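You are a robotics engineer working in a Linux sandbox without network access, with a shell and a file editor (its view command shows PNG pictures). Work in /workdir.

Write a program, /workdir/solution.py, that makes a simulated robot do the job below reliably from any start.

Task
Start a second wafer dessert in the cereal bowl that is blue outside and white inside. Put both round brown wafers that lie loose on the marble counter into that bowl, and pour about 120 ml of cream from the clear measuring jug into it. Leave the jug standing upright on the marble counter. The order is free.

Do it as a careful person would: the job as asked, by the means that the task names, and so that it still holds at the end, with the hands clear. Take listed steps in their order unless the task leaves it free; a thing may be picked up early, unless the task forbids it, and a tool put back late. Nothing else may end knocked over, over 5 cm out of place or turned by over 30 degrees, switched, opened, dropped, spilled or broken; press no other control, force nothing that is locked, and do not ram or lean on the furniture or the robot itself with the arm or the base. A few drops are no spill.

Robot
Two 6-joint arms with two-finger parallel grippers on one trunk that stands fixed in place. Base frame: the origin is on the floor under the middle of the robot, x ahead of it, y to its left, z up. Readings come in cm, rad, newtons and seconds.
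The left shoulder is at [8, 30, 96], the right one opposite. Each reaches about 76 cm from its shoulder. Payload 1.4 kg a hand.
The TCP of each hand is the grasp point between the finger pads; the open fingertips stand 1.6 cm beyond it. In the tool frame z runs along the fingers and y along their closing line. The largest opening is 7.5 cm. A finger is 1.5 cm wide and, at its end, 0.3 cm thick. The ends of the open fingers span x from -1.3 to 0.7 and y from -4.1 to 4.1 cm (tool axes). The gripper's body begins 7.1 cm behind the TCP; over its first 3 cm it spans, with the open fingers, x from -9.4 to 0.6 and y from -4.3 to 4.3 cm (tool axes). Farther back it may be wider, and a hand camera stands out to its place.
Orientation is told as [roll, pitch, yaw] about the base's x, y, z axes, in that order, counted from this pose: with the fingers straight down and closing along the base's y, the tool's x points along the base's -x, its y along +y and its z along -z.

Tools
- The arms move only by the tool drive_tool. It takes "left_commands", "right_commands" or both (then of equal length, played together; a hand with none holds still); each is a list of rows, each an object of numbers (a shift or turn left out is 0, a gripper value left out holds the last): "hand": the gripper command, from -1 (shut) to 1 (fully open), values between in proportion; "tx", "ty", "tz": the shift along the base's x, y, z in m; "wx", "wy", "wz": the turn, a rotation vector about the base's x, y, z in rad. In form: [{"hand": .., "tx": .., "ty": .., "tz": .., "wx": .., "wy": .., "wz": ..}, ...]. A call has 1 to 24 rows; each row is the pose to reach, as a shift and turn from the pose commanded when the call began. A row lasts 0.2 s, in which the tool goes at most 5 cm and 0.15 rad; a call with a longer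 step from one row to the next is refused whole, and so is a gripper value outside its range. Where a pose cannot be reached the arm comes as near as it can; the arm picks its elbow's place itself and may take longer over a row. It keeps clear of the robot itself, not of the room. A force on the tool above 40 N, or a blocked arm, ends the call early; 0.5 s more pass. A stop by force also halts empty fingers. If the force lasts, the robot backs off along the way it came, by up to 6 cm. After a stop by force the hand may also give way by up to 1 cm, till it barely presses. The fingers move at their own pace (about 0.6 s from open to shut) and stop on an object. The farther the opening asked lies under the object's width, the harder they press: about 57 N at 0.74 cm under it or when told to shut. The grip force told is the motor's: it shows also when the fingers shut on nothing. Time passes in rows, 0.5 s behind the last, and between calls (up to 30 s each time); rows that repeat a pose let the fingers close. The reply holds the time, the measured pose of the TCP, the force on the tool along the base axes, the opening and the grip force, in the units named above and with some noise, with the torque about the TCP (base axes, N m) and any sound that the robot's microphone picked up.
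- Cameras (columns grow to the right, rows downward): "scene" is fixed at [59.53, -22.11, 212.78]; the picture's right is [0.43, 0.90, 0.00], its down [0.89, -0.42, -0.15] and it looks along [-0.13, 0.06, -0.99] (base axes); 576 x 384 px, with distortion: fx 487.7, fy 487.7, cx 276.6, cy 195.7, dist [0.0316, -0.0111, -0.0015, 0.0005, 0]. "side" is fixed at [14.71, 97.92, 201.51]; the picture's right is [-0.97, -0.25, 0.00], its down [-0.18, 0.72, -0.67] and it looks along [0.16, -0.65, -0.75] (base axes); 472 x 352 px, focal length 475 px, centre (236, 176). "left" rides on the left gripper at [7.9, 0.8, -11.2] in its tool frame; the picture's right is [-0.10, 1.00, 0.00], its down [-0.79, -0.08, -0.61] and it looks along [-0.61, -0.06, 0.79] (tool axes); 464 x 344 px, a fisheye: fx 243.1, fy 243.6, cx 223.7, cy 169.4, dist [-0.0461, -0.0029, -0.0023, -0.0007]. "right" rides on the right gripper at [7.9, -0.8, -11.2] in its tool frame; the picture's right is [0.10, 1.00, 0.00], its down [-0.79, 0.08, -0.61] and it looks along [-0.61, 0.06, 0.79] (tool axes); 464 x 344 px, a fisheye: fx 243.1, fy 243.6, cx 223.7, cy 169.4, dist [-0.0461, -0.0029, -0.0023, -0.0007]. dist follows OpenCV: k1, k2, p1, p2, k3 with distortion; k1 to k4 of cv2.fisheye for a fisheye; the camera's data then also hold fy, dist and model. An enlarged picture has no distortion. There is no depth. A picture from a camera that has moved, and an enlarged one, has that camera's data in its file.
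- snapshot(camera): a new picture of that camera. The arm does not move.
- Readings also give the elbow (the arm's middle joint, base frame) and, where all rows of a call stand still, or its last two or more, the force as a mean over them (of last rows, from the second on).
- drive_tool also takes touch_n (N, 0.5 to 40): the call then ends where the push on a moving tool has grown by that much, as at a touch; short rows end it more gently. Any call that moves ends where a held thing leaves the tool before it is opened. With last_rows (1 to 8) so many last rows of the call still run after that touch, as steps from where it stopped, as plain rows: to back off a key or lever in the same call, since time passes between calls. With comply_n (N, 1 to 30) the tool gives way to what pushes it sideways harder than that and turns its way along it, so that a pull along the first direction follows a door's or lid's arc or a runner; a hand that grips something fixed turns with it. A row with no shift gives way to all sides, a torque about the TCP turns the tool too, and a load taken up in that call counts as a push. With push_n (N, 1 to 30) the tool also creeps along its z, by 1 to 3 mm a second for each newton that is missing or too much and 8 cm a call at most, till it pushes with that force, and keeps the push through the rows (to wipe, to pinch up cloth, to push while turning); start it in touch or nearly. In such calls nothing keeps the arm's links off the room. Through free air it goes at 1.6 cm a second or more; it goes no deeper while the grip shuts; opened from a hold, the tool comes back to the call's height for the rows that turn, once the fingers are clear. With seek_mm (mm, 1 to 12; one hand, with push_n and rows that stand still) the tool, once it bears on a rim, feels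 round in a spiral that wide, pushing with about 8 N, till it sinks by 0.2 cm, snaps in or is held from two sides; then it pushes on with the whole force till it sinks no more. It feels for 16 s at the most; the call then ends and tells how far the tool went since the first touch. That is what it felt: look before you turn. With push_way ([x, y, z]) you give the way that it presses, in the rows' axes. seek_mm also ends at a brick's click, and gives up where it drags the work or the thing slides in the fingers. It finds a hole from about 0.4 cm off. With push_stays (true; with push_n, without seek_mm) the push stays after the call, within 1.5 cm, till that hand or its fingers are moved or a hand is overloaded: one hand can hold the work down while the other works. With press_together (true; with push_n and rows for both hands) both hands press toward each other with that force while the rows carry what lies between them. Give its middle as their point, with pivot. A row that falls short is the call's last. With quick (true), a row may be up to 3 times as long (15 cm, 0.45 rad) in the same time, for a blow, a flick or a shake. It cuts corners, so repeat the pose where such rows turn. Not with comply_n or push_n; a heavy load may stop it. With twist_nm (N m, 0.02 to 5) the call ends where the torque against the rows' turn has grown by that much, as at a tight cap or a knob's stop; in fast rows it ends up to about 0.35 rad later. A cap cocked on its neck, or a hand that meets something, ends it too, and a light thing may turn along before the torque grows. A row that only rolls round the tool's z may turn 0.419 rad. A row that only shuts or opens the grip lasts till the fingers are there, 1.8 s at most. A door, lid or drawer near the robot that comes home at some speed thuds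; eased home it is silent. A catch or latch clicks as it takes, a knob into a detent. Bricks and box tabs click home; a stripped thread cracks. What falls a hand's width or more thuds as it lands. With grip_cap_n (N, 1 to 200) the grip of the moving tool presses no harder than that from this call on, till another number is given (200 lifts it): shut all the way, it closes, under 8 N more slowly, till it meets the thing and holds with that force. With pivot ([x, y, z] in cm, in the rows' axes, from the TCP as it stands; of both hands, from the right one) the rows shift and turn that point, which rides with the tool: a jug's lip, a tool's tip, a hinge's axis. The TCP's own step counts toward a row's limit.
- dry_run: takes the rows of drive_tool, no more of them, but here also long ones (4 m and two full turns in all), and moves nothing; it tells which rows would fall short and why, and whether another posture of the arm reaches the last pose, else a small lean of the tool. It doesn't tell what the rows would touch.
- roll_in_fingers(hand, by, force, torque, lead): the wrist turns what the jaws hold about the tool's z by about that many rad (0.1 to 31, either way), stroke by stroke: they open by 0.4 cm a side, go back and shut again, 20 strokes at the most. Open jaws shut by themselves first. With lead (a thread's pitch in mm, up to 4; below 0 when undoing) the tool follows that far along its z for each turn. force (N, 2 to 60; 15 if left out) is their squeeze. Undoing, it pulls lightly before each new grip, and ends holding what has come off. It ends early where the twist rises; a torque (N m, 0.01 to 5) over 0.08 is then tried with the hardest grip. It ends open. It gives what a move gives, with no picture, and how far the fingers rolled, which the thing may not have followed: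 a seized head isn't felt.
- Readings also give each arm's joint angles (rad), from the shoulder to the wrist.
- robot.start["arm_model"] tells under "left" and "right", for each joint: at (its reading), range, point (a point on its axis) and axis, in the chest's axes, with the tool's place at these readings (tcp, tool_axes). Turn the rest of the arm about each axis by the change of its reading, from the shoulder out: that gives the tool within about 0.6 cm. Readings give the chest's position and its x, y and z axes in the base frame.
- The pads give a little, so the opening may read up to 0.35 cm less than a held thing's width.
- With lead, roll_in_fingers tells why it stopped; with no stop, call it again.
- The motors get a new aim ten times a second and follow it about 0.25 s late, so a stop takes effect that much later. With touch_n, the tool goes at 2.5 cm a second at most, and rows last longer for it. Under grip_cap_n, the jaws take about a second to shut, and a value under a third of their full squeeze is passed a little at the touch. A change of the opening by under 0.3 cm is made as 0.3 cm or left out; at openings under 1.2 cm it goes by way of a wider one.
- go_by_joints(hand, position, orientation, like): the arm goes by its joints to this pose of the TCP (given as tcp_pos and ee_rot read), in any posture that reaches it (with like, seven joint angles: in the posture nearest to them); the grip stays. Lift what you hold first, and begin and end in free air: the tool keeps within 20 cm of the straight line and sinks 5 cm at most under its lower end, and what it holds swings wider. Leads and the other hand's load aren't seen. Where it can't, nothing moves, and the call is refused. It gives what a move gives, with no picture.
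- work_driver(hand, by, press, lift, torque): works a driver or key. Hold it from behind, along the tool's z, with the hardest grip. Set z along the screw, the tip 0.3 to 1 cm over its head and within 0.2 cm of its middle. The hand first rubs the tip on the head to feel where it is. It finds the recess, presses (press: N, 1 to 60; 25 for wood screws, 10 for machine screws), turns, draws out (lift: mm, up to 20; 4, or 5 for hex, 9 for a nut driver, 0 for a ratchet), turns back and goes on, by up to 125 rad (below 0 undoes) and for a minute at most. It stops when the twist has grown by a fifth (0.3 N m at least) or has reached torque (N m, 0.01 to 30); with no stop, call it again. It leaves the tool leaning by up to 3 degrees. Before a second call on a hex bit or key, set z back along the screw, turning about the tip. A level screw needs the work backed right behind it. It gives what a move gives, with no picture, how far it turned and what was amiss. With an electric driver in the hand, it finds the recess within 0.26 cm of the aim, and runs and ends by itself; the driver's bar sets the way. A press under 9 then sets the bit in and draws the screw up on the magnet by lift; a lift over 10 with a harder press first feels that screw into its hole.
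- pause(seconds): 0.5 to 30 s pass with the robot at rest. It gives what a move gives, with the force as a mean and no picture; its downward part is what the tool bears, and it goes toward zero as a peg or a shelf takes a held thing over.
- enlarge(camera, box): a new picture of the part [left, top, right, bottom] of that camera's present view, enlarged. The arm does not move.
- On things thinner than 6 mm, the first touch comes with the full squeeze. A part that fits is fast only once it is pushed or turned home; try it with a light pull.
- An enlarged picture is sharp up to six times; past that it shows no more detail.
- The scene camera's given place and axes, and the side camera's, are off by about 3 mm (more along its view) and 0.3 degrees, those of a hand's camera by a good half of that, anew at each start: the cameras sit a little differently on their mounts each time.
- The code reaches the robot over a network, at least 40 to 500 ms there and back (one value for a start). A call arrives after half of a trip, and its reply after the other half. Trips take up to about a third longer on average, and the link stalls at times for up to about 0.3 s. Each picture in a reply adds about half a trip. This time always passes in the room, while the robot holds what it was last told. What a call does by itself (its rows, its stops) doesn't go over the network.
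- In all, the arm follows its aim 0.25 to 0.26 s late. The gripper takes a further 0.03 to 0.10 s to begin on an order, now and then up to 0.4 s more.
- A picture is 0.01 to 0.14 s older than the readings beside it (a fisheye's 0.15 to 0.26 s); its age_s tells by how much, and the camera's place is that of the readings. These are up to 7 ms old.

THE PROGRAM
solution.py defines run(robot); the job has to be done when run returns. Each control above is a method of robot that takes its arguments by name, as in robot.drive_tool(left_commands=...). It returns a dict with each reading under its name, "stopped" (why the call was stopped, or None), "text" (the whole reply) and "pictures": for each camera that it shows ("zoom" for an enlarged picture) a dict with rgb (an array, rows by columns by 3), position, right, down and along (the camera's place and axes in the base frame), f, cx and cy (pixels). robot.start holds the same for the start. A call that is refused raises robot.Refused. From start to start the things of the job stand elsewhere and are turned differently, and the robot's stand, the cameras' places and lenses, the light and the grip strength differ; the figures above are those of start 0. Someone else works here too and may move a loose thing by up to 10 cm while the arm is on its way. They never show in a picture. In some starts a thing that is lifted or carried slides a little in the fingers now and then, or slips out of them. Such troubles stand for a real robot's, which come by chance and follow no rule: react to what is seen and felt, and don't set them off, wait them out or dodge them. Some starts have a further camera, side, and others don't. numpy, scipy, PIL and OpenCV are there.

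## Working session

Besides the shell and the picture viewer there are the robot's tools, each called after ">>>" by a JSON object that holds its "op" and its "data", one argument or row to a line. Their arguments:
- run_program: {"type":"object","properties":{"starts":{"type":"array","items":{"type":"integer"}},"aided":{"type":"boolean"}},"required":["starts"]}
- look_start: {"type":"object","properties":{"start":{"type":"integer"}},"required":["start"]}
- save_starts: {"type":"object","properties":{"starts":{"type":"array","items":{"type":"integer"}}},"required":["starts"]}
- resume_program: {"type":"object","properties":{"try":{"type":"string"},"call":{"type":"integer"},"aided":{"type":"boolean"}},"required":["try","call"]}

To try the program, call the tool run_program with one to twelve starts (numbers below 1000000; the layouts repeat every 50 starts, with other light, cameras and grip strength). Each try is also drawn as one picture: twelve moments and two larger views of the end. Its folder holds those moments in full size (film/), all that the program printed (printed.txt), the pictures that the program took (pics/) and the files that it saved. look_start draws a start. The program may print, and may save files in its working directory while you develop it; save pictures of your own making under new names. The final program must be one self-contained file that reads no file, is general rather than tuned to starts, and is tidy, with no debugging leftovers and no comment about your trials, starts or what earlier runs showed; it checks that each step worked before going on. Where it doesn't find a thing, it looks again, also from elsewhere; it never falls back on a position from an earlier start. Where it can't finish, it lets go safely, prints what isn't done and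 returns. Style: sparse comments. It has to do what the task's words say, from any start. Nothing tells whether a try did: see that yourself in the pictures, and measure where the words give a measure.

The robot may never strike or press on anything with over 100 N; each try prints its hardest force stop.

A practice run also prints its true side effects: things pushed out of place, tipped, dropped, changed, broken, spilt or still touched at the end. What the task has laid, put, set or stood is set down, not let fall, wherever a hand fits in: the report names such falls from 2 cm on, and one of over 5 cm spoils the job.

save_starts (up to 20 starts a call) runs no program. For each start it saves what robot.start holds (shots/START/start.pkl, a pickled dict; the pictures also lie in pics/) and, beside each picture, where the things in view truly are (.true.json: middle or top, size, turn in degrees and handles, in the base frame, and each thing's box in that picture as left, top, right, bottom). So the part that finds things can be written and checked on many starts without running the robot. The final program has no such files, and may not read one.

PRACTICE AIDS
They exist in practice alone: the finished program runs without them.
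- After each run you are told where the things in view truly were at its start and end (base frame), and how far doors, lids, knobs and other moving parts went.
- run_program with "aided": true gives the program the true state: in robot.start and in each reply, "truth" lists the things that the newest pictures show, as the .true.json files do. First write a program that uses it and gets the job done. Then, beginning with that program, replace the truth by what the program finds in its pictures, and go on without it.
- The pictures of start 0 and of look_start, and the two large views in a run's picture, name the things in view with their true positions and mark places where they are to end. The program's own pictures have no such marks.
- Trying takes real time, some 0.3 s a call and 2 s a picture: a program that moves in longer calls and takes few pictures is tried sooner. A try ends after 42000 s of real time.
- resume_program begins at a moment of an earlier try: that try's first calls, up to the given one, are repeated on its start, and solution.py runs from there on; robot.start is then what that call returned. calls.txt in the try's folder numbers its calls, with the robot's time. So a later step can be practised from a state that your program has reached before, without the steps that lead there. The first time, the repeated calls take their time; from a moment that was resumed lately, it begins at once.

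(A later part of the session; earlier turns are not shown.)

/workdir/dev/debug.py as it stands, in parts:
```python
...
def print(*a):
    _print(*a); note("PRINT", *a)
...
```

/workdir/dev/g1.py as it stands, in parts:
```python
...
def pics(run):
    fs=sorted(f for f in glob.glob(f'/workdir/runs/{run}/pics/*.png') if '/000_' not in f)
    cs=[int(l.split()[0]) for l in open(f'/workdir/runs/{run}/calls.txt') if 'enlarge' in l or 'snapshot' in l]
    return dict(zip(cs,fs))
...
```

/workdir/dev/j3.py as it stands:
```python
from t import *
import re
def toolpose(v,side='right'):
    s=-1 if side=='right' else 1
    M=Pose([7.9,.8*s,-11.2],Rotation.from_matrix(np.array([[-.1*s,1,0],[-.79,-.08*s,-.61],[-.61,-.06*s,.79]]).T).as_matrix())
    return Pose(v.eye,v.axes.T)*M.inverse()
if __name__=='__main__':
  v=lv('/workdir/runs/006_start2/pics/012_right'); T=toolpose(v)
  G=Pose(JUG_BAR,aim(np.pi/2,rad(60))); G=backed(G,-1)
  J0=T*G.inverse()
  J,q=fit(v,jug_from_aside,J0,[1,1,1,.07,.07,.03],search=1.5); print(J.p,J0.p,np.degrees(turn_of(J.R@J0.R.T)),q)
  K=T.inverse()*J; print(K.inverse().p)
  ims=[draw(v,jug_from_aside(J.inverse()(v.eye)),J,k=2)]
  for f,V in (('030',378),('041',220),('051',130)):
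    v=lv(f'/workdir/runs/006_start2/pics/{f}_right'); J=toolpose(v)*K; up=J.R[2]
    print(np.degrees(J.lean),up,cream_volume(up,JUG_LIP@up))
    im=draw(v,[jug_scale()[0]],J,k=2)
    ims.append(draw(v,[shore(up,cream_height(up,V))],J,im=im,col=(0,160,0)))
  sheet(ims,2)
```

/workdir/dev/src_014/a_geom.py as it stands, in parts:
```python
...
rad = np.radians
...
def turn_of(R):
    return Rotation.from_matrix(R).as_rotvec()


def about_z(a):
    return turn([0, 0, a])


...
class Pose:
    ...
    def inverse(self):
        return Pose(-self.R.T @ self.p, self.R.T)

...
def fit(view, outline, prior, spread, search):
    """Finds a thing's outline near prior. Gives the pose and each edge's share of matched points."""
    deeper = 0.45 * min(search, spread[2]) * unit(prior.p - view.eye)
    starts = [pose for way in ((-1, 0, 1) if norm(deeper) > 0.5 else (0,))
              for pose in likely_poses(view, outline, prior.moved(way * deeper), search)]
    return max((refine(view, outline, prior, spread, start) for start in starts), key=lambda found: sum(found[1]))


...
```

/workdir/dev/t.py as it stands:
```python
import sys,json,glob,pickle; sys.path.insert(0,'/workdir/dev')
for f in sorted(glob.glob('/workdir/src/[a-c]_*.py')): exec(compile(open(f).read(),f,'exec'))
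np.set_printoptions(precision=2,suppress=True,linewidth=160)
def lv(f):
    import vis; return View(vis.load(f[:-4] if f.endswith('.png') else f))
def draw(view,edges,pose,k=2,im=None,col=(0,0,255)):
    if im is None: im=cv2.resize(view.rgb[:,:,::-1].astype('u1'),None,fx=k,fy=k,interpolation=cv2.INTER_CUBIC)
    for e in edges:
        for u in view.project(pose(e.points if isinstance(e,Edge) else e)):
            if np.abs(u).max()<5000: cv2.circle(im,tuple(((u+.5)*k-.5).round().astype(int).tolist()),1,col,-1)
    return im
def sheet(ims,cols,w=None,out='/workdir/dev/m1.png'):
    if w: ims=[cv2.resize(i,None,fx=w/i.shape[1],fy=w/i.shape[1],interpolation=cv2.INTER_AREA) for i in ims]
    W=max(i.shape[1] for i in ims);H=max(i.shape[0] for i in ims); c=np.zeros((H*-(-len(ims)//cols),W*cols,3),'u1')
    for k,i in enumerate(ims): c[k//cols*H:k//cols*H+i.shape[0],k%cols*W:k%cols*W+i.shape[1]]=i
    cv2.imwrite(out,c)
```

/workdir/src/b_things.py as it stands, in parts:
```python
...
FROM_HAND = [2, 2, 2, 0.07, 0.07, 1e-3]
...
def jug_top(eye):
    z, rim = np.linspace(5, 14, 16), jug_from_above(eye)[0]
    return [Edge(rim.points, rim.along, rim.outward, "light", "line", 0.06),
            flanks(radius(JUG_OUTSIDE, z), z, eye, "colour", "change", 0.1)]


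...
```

View /workdir/dev/m1.png

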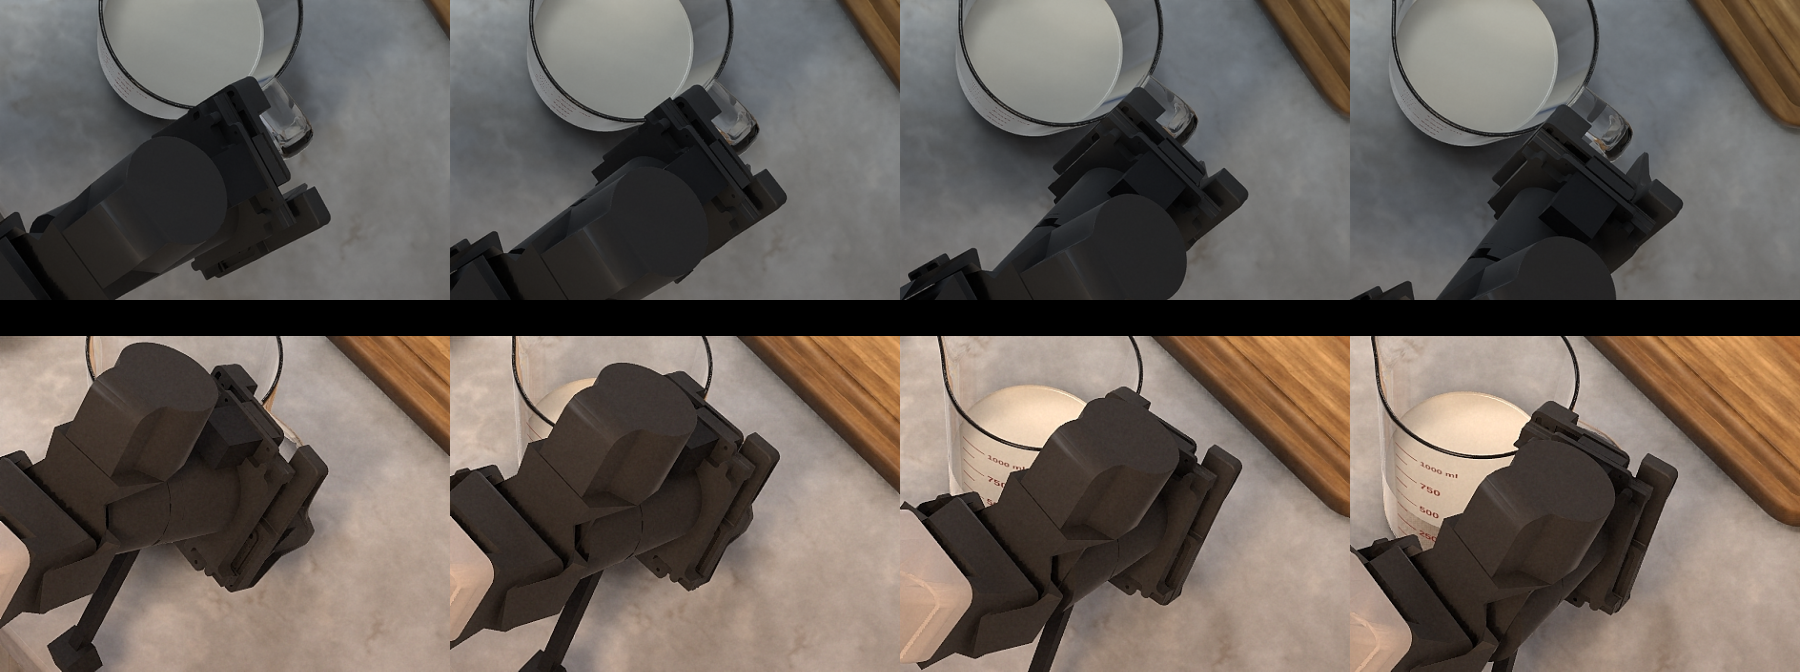

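```bash
cd /workdir/dev; cat > r1.py <<'EOF'
from t import *
from g1 import pics
import re
ims=[]
for run,n,prior,yaw in (('014_start4',83,[57.54,-18.37,90],159),('014_start4',87,[57.54,-18.37,90],159),('013_start6',57,[59.41,-11.19,90],76.8),('013_start6',73,[59.36,-11.8,90],117.6),('014_start0',74,[46.68,-23,90],5.6),('014_start0',76,[46.68,-23,90],5.6)):
    v=lv(pics(run)[n]); P=Pose(prior,about_z(rad(yaw)))
    J,sh=fit(v,jug_top,P,FROM_HAND,3.0)
    print(run,n,J.p-P.p,np.degrees(turn_of(J.R@P.R.T)),np.array(sh),J.inverse()(v.eye))
    im=draw(v,jug_top(P.inverse()(v.eye)),P,k=1,col=(0,200,0)); ims.append(draw(v,jug_top(J.inverse()(v.eye)),J,k=1,im=im))
sheet(ims,3,464)
EOF
python3 r1.py
```

```text
014_start4 83 [ 0.26 -0.29 -2.6 ] [-0.03 -0.33 -0.  ] [0.6  0.88] [18.21 10.82 22.14]
014_start4 87 [-0.68 -0.3  -2.12] [-1.69  5.18 -0.  ] [0.67 0.97] [16.46  9.15 15.24]
013_start6 57 [0.16 1.21 1.23] [ 2.7  -0.42 -0.  ] [0.95 0.91] [-10.66  16.8   14.44]
013_start6 73 [1.35 1.02 1.56] [ 2.69 -4.67  0.  ] [0.73 0.94] [12.34 15.44 18.08]
014_start0 74 [-0.21 -0.57  0.25] [-1.87 -0.76  0.  ] [0.91 0.84] [-17.31 -11.5   18.86]
014_start0 76 [0.59 0.19 0.15] [-1.37 -1.43  0.  ] [0.77 0.97] [-15.5  -11.38  17.28]
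```

View /workdir/dev/m1.png

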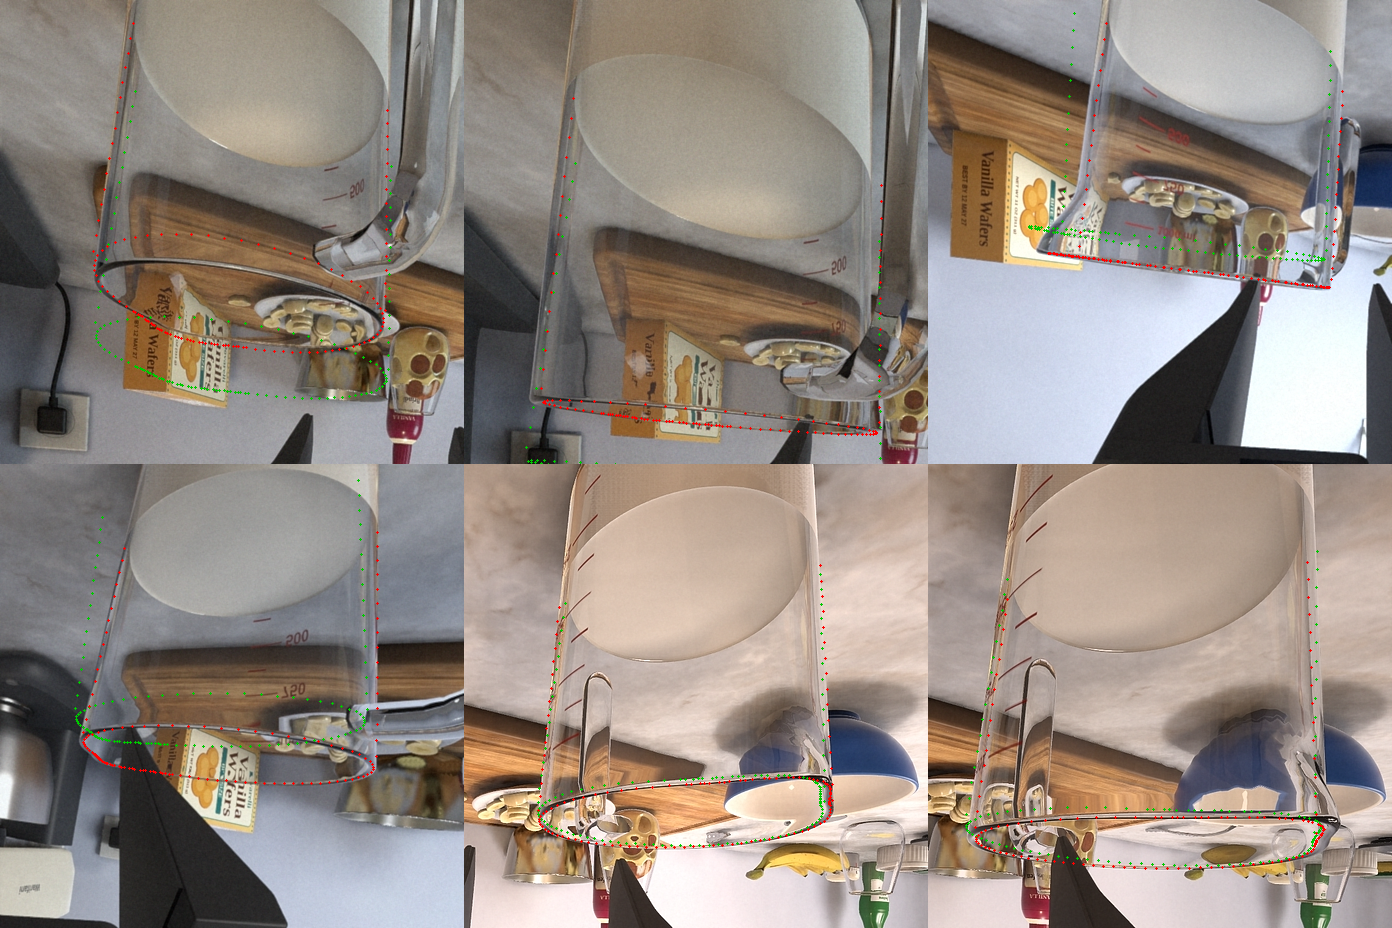

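```bash
cd /workdir; cat > dev/pl.py <<'EOF'
import sys,re,os
for run in sys.argv[1:]:
    f=f'/workdir/runs/{run}/log.txt'
    if not os.path.exists(f): f=f'/workdir/runs/{run}/printed.txt'
    print('==',run); row=''; wz={}
    for l in open(f):
        w=l.split()
        if 'TRUE' in l and 'wafer' in l: wz=re.findall(r'\[\S+ \S+ (\S+)\]',l)[0]
        if len(w)<3: continue
        if w[2] in('U0','U0b','U1','FINAL','PRINT'): print(l.strip()[:110])
        if w[2]=='J':
            if row: print(row)
            row=f'{w[0]} {w[1]} lean {w[3]} g {w[4]} V {float(w[6]):.0f} q{w[7]}'
        if w[2]=='B': row+=f' | z {w[3]} q{w[4]} s{w[5]} wz {wz}'
        if w[2]=='P': print(row,'|',' '.join(x if not re.match(r'-?\d',x) else f'{float(x):.0f}' for x in w[4:14])); row=''
    if row: print(row)
EOF
python3 dev/pl.py 014_start0 014_start2 014_start1
```

```text
== 014_start0
#92 t134 U0 299.26 0.25
#95 t137 U0b [299.95 0.29]
 | z 0.90 q0.29 s0.47 wz 91.60
#122 t172 lean 31.88 g 28.72 V 291 q0.21
#124 t175 lean 46.07 g 47.29 V 282 q0.16 | z 0.90 q0.31 s0.82 wz 91.60 | B 0 J 0 T 0 = 0 rate 0
#127 t177 lean 53.38 g 54.00 V 293 q0.20 | z 0.90 q0.33 s0.72 wz 91.60 | B 0 J -5 T 0 = 0 rate 0
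#130 t179 lean 56.13 g 56.86 V 277 q0.16 | z 0.88 q0.30 s0.72 wz 91.60 | B 0 J 5 T 0 = 0 rate 0
#133 t181 lean 57.52 g 57.97 V 277 q0.16 | z 0.90 q0.28 s0.72 wz 91.60 | B 0 J 5 T 0 = 0 rate 0
#136 t182 lean 58.55 g 59.11 V 285 q0.14 | z 0.88 q0.26 s0.69 wz 91.60 | B 0 J -3 T 0 = 0 rate 0
#139 t184 lean 59.84 g 60.10 V 274 q0.14 | z 0.90 q0.25 s0.69 wz 91.50 | B 0 J 8 T 0 = 0 rate 0
#142 t186 lean 61.13 g 61.80 V 266 q0.15 | z 0.90 q0.22 s0.71 wz 91.20 | B 0 J 16 T 27 = 1 rate 0
#145 t187 lean 62.26 g 62.80 V 256 q0.16 | z 1.10 q0.27 s0.71 wz 92.20 | B 18 J 26 T 49 = 18 rate 3
#148 t189 lean 63.78 g 63.38 V 237 q0.15 | z 1.52 q0.23 s0.72 wz 91.20 | B 40 J 45 T 74 = 40 rate 8
#151 t191 lean 64.50 g 64.25 V 212 q0.17 | z 1.90 q0.27 s0.61 wz 91.70 | B 65 J 71 T 89 = 65 rate 13
#154 t192 lean 64.58 g 65.07 V 198 q0.15 | z 2.04 q0.29 s0.62 wz 92.10 | B 75 J 84 T 95 = 75 rate 12
#157 t194 lean 65.39 g 65.93 V 193 q0.16 | z 2.16 q0.26 s0.69 wz 91.20 | B 84 J 89 T 110 = 84 rate 10
#160 t195 lean 65.71 g 66.09 V 184 q0.15 | z 2.24 q0.28 s0.65 wz 92.30 | B 91 J 98 T 115 = 91 rate 6
#163 t197 lean 65.85 g 65.21 V 174 q0.15 | z 2.38 q0.27 s0.64 wz 92.40 | B 103 J 108 T 112 = 103 rate 6
#166 t198 lean 66.10 g 65.19 V 168 q0.14 | z 2.44 q0.31 s0.62 wz 92.40 | B 108 J 115 T 115 = 108 rate 5
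#169 t200 lean 65.57 g 65.52 V 158 q0.11 | z 2.48 q0.30 s0.67 wz 92.40 | B 112 J 124 T 110 = 112 rate 4
 | z 2.86 q0.43 s0.81 wz 91.90
#173 t202 lean 54.13 g 53.84 V 170 q0.21 | z 2.88 q0.39 s0.81 wz 92.80
#176 t204 lean 53.39 g 53.35 V 172 q0.20 | z 2.88 q0.41 s0.79 wz 92.80
#179 t206 lean 54.01 g 54.28 V 169 q0.17 | z 2.90 q0.42 s0.82 wz 92.80
#200 t239 U1 [191.09 0.28] POURED 108.17
#205 t243 FINAL [2.90 0.63]
#182 t208 lean 54.10 g 53.56 V 172 q0.18
== 014_start2
#80 t113 U0 376.81 0.29
#83 t116 U0b [373.38 0.28]
 | z 0.90 q0.30 s1.00 wz 91.20
#106 t141 lean 32.79 g 27.15 V 365 q0.27
#108 t143 lean 43.33 g 44.40 V 364 q0.17 | z 0.90 q0.26 s0.72 wz 91.20 | B 0 J 0 T 0 = 0 rate 0
#111 t145 lean 50.59 g 51.45 V 378 q0.17 | z 0.88 q0.20 s0.64 wz 91.20 | B 0 J -7 T 0 = 0 rate 0
#114 t147 lean 53.25 g 53.41 V 374 q0.17 | z 0.88 q0.19 s0.61 wz 91.20 | B 0 J 0 T 0 = 0 rate 0
#117 t148 lean 54.27 g 53.85 V 369 q0.16 | z 0.90 q0.20 s0.58 wz 91.20 | B 0 J 5 T 0 = 0 rate 0
#120 t149 lean 55.36 g 56.11 V 375 q0.17 | z 0.90 q0.19 s0.58 wz 91.20 | B 0 J -0 T 0 = 0 rate 0
#123 t151 lean 56.45 g 56.41 V 368 q0.15 | z 0.90 q0.22 s0.54 wz 91.20 | B 0 J 6 T 0 = 0 rate 0
#126 t152 lean 57.24 g 56.97 V 361 q0.17 | z 0.90 q0.20 s0.54 wz 91.20 | B 0 J 13 T 11 = 0 rate 0
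#129 t153 lean 58.52 g 58.88 V 375 q0.15 | z 0.90 q0.21 s0.51 wz 91.20 | B 0 J -0 T 45 = 0 rate 0
#132 t155 lean 60.09 g 60.18 V 361 q0.15 | z 0.98 q0.13 s0.50 wz 91.20 | B 0 J 13 T 78 = 0 rate 0
#135 t156 lean 60.95 g 61.89 V 365 q0.18 | z 1.44 q0.13 s0.50 wz 91.20 | B 36 J 9 T 102 = 36 rate 8
#138 t158 lean 61.96 g 61.96 V 324 q0.14 | z 1.72 q0.11 s0.51 wz 91.20 | B 53 J 51 T 117 = 53 rate 14
#141 t159 lean 62.82 g 62.43 V 294 q0.15 | z 2.04 q0.17 s0.50 wz 91.20 | B 75 J 80 T 133 = 75 rate 15
#144 t160 lean 63.11 g 62.91 V 285 q0.17 | z 2.24 q0.20 s0.51 wz 91.20 | B 91 J 90 T 140 = 91 rate 14
#147 t161 lean 63.18 g 62.35 V 268 q0.18 | z 2.32 q0.19 s0.50 wz 91.20 | B 98 J 107 T 137 = 98 rate 12
 | z 2.64 q0.29 s0.60 wz 92.60
#151 t163 lean 51.89 g 50.79 V 269 q0.20 | z 2.62 q0.29 s0.57 wz 92.60
#154 t165 lean 52.27 g 52.32 V 269 q0.18 | z 2.64 q0.28 s0.61 wz 92.60
#157 t167 lean 51.98 g 51.57 V 268 q0.18 | z 2.64 q0.28 s0.61 wz 92.60
#174 t190 U1 [282.62 0.29] POURED 94.19
#179 t193 FINAL [2.64 0.60]
#160 t169 lean 51.49 g 51.32 V 266 q0.20
== 014_start1
#245 t364 U0 405.22 0.26
#249 t369 U0b [406.42 0.28]
 | z 0.92 q0.34 s1.00 wz 90.40
#276 t407 lean 31.71 g 26.77 V 400 q0.26
#278 t410 lean 41.80 g 42.01 V 396 q0.16 | z 0.92 q0.31 s0.82 wz 90.40 | B 0 J 0 T 0 = 0 rate 0
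#281 t412 lean 48.79 g 49.76 V 403 q0.13 | z 0.92 q0.33 s0.90 wz 90.40 | B 0 J -3 T 0 = 0 rate 0
#284 t414 lean 52.46 g 53.30 V 402 q0.14 | z 0.92 q0.32 s0.90 wz 90.40 | B 0 J -2 T 0 = 0 rate 0
#312 t461 U0 406.07 0.28
#316 t466 U0b [406.93 0.30]
#287 t416 lean 53.33 g 53.67 V 400 q0.14 | z 0.92 q0.34 s1.00 wz 90.40
#346 t508 lean 32.00 g 29.00 V 400 q0.28
#348 t511 lean 43.35 g 43.19 V 402 q0.18 | z 0.92 q0.33 s0.88 wz 90.40 | B 0 J 0 T 0 = 0 rate 0
#351 t514 lean 50.02 g 50.31 V 397 q0.14 | z 0.92 q0.33 s0.86 wz 90.40 | B 0 J 2 T 0 = 0 rate 0
#354 t516 lean 52.00 g 52.81 V 401 q0.18 | z 0.92 q0.32 s0.90 wz 90.40 | B 0 J 0 T 0 = 0 rate 0
#357 t518 lean 53.28 g 53.28 V 391 q0.18 | z 0.92 q0.34 s0.68 wz 90.40 | B 0 J 10 T 0 = 0 rate 0
#360 t520 lean 54.14 g 54.27 V 392 q0.19 | z 0.92 q0.32 s0.58 wz 91.20 | B 0 J 9 T 0 = 0 rate 0
#363 t522 lean 55.58 g 56.13 V 392 q0.18 | z 0.90 q0.29 s0.68 wz 91.20 | B 0 J 9 T 7 = 0 rate 0
#366 t524 lean 56.45 g 56.57 V 386 q0.16 | z 0.96 q0.35 s0.47 wz 91.20 | B 0 J 15 T 24 = 0 rate 0
#369 t526 lean 57.35 g 56.35 V 356 q0.20 | z 1.24 q0.28 s0.79 wz 91.20 | B 25 J 45 T 37 = 25 rate 4
#372 t528 lean 57.89 g 58.25 V 357 q0.16 | z 1.52 q0.38 s0.81 wz 91.20 | B 40 J 44 T 60 = 40 rate 8
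#375 t530 lean 59.04 g 57.88 V 323 q0.13 | z 1.90 q0.49 s0.79 wz 91.20 | B 65 J 78 T 76 = 65 rate 11
#378 t532 lean 59.01 g 58.24 V 301 q0.14 | z 2.10 q0.49 s0.79 wz 91.20 | B 80 J 100 T 77 = 80 rate 10
#381 t533 lean 59.54 g 58.84 V 290 q0.16 | z 2.28 q0.48 s0.81 wz 91.20 | B 94 J 111 T 90 = 94 rate 10
#384 t535 lean 59.46 g 58.70 V 277 q0.14 | z 2.36 q0.48 s0.81 wz 91.20 | B 101 J 124 T 88 = 101 rate 7
#387 t537 lean 59.39 g 59.02 V 272 q0.18 | z 2.48 q0.51 s0.78 wz 91.20 | B 112 J 129 T 89 = 112 rate 6
 | z 2.82 q0.50 s0.90 wz 90.40
#391 t539 lean 48.56 g 49.41 V 276 q0.15 | z 2.82 q0.45 s0.92 wz 90.40
#394 t542 lean 48.90 g 49.94 V 282 q0.15 | z 2.80 q0.50 s0.90 wz 90.40
#397 t544 lean 49.19 g 49.74 V 280 q0.15 | z 2.82 q0.50 s0.94 wz 90.40
#419 t580 U1 [297.66 0.27] POURED 108.40
#424 t585 FINAL [2.82 0.59]
#400 t546 lean 49.37 g 50.73 V 288 q0.16
```

```bash
cd /workdir; ls; ls src dev; wc -l src/*.py; cat dev/build.sh; cat dev/debug.py
```

```text
dev
pics
runs
shots
solution.py
src
start0
dev:
b3.py
base.py
bowl1.py
bowl2.py
build.sh
debug.py
e1.py
e2.py
e3.py
e4.py
e5.py
f1.py
f2.py
g1.py
g2.py
g3.py
j3.py
jug1.py
jug2.py
k1.py
k2.py
k3.py
m1.png
m2.png
mont.py
o1.py
o1.txt
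o2.txt
p1.py
p2.py
p3.py
pl.py
r1.py
reach.py
sheet.py
src_013
src_014
summ.py
t.py
vis.py
w1.py
x1.py

src:
a_geom.py
b_things.py
c_arm.py
d_scene.py
e_wafer.py
f_jug.py
g_pour.py
h_job.py
  250 src/a_geom.py
  263 src/b_things.py
  211 src/c_arm.py
   84 src/d_scene.py
  138 src/e_wafer.py
  118 src/f_jug.py
  202 src/g_pour.py
   51 src/h_job.py
 1317 total
#!/bin/sh
# build.sh [extra dev file...]  -> solution.py with debug hooks
cd /workdir; cat src/[a-z]_*.py dev/debug.py "$@" > solution.py; python3 -c "import ast;ast.parse(open('solution.py').read())" && wc -l solution.py


# ---- dev only ----
import re as _re
np.set_printoptions(precision=2, suppress=True, linewidth=200)
_rig = []
_log = open("log.txt", "w")
def _fmt(a):
    if isinstance(a, (float, np.floating)): return f"{a:.2f}"
    if isinstance(a, (list, tuple)): return "[" + " ".join(_fmt(x) for x in a) + "]"
    return str(a)
_print = print
def note(*a):
    r = _rig[0]
    _print(f"#{r.n} t{r.state['clock']:.0f}", *map(_fmt, a), file=_log, flush=True)
def print(*a):
    _print(*a); note("PRINT", *a)
_init, _call = Rig.__init__, Rig.call
def _i(self, robot):
    _rig[:] = [self]; self.n = 0; self.last = {}; _init(self, robot)
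def _c(self, name, **k):
    r = _call(self, name, **k); self.n += 1
    if name == "drive_tool":
        odd = [l for l in r["text"].splitlines() if not _re.match(r"\s*(clock|left_|right_|chest|truth|\[)", l)]
        rows = len(k.get("left_commands") or k.get("right_commands"))
        if r["stopped"] or len(odd) > 1 or (odd and len(odd[0]) > 40): note("TEXT", rows, "stopped" if r["stopped"] else "", " | ".join(odd)[:400])
    seen = {}
    for t in r.get("truth", []):
        if t["name"] in ("vanilla wafer", "cereal bowl", "measuring jug") and (t["name"] != "vanilla wafer" or t["centre"][0] < 76):
            seen.setdefault(t["name"], []).append(t)
    for n, ts in seen.items():
        for t in ts:
            key = np.r_[t["centre"], t.get("tilt", 0) / 5, (t.get("yaw", 0) / 10 if "jug" in n else 0)]
            old = self.last.setdefault(n, [])
            if not any(np.abs(key - o).max() < 0.25 for o in old[-6:]):
                old.append(key); note("      TRUE", n.split()[1], t["centre"], "yaw", t.get("yaw"), "tilt", t.get("tilt"))
    return r
Rig.__init__, Rig.call = _i, _c
```

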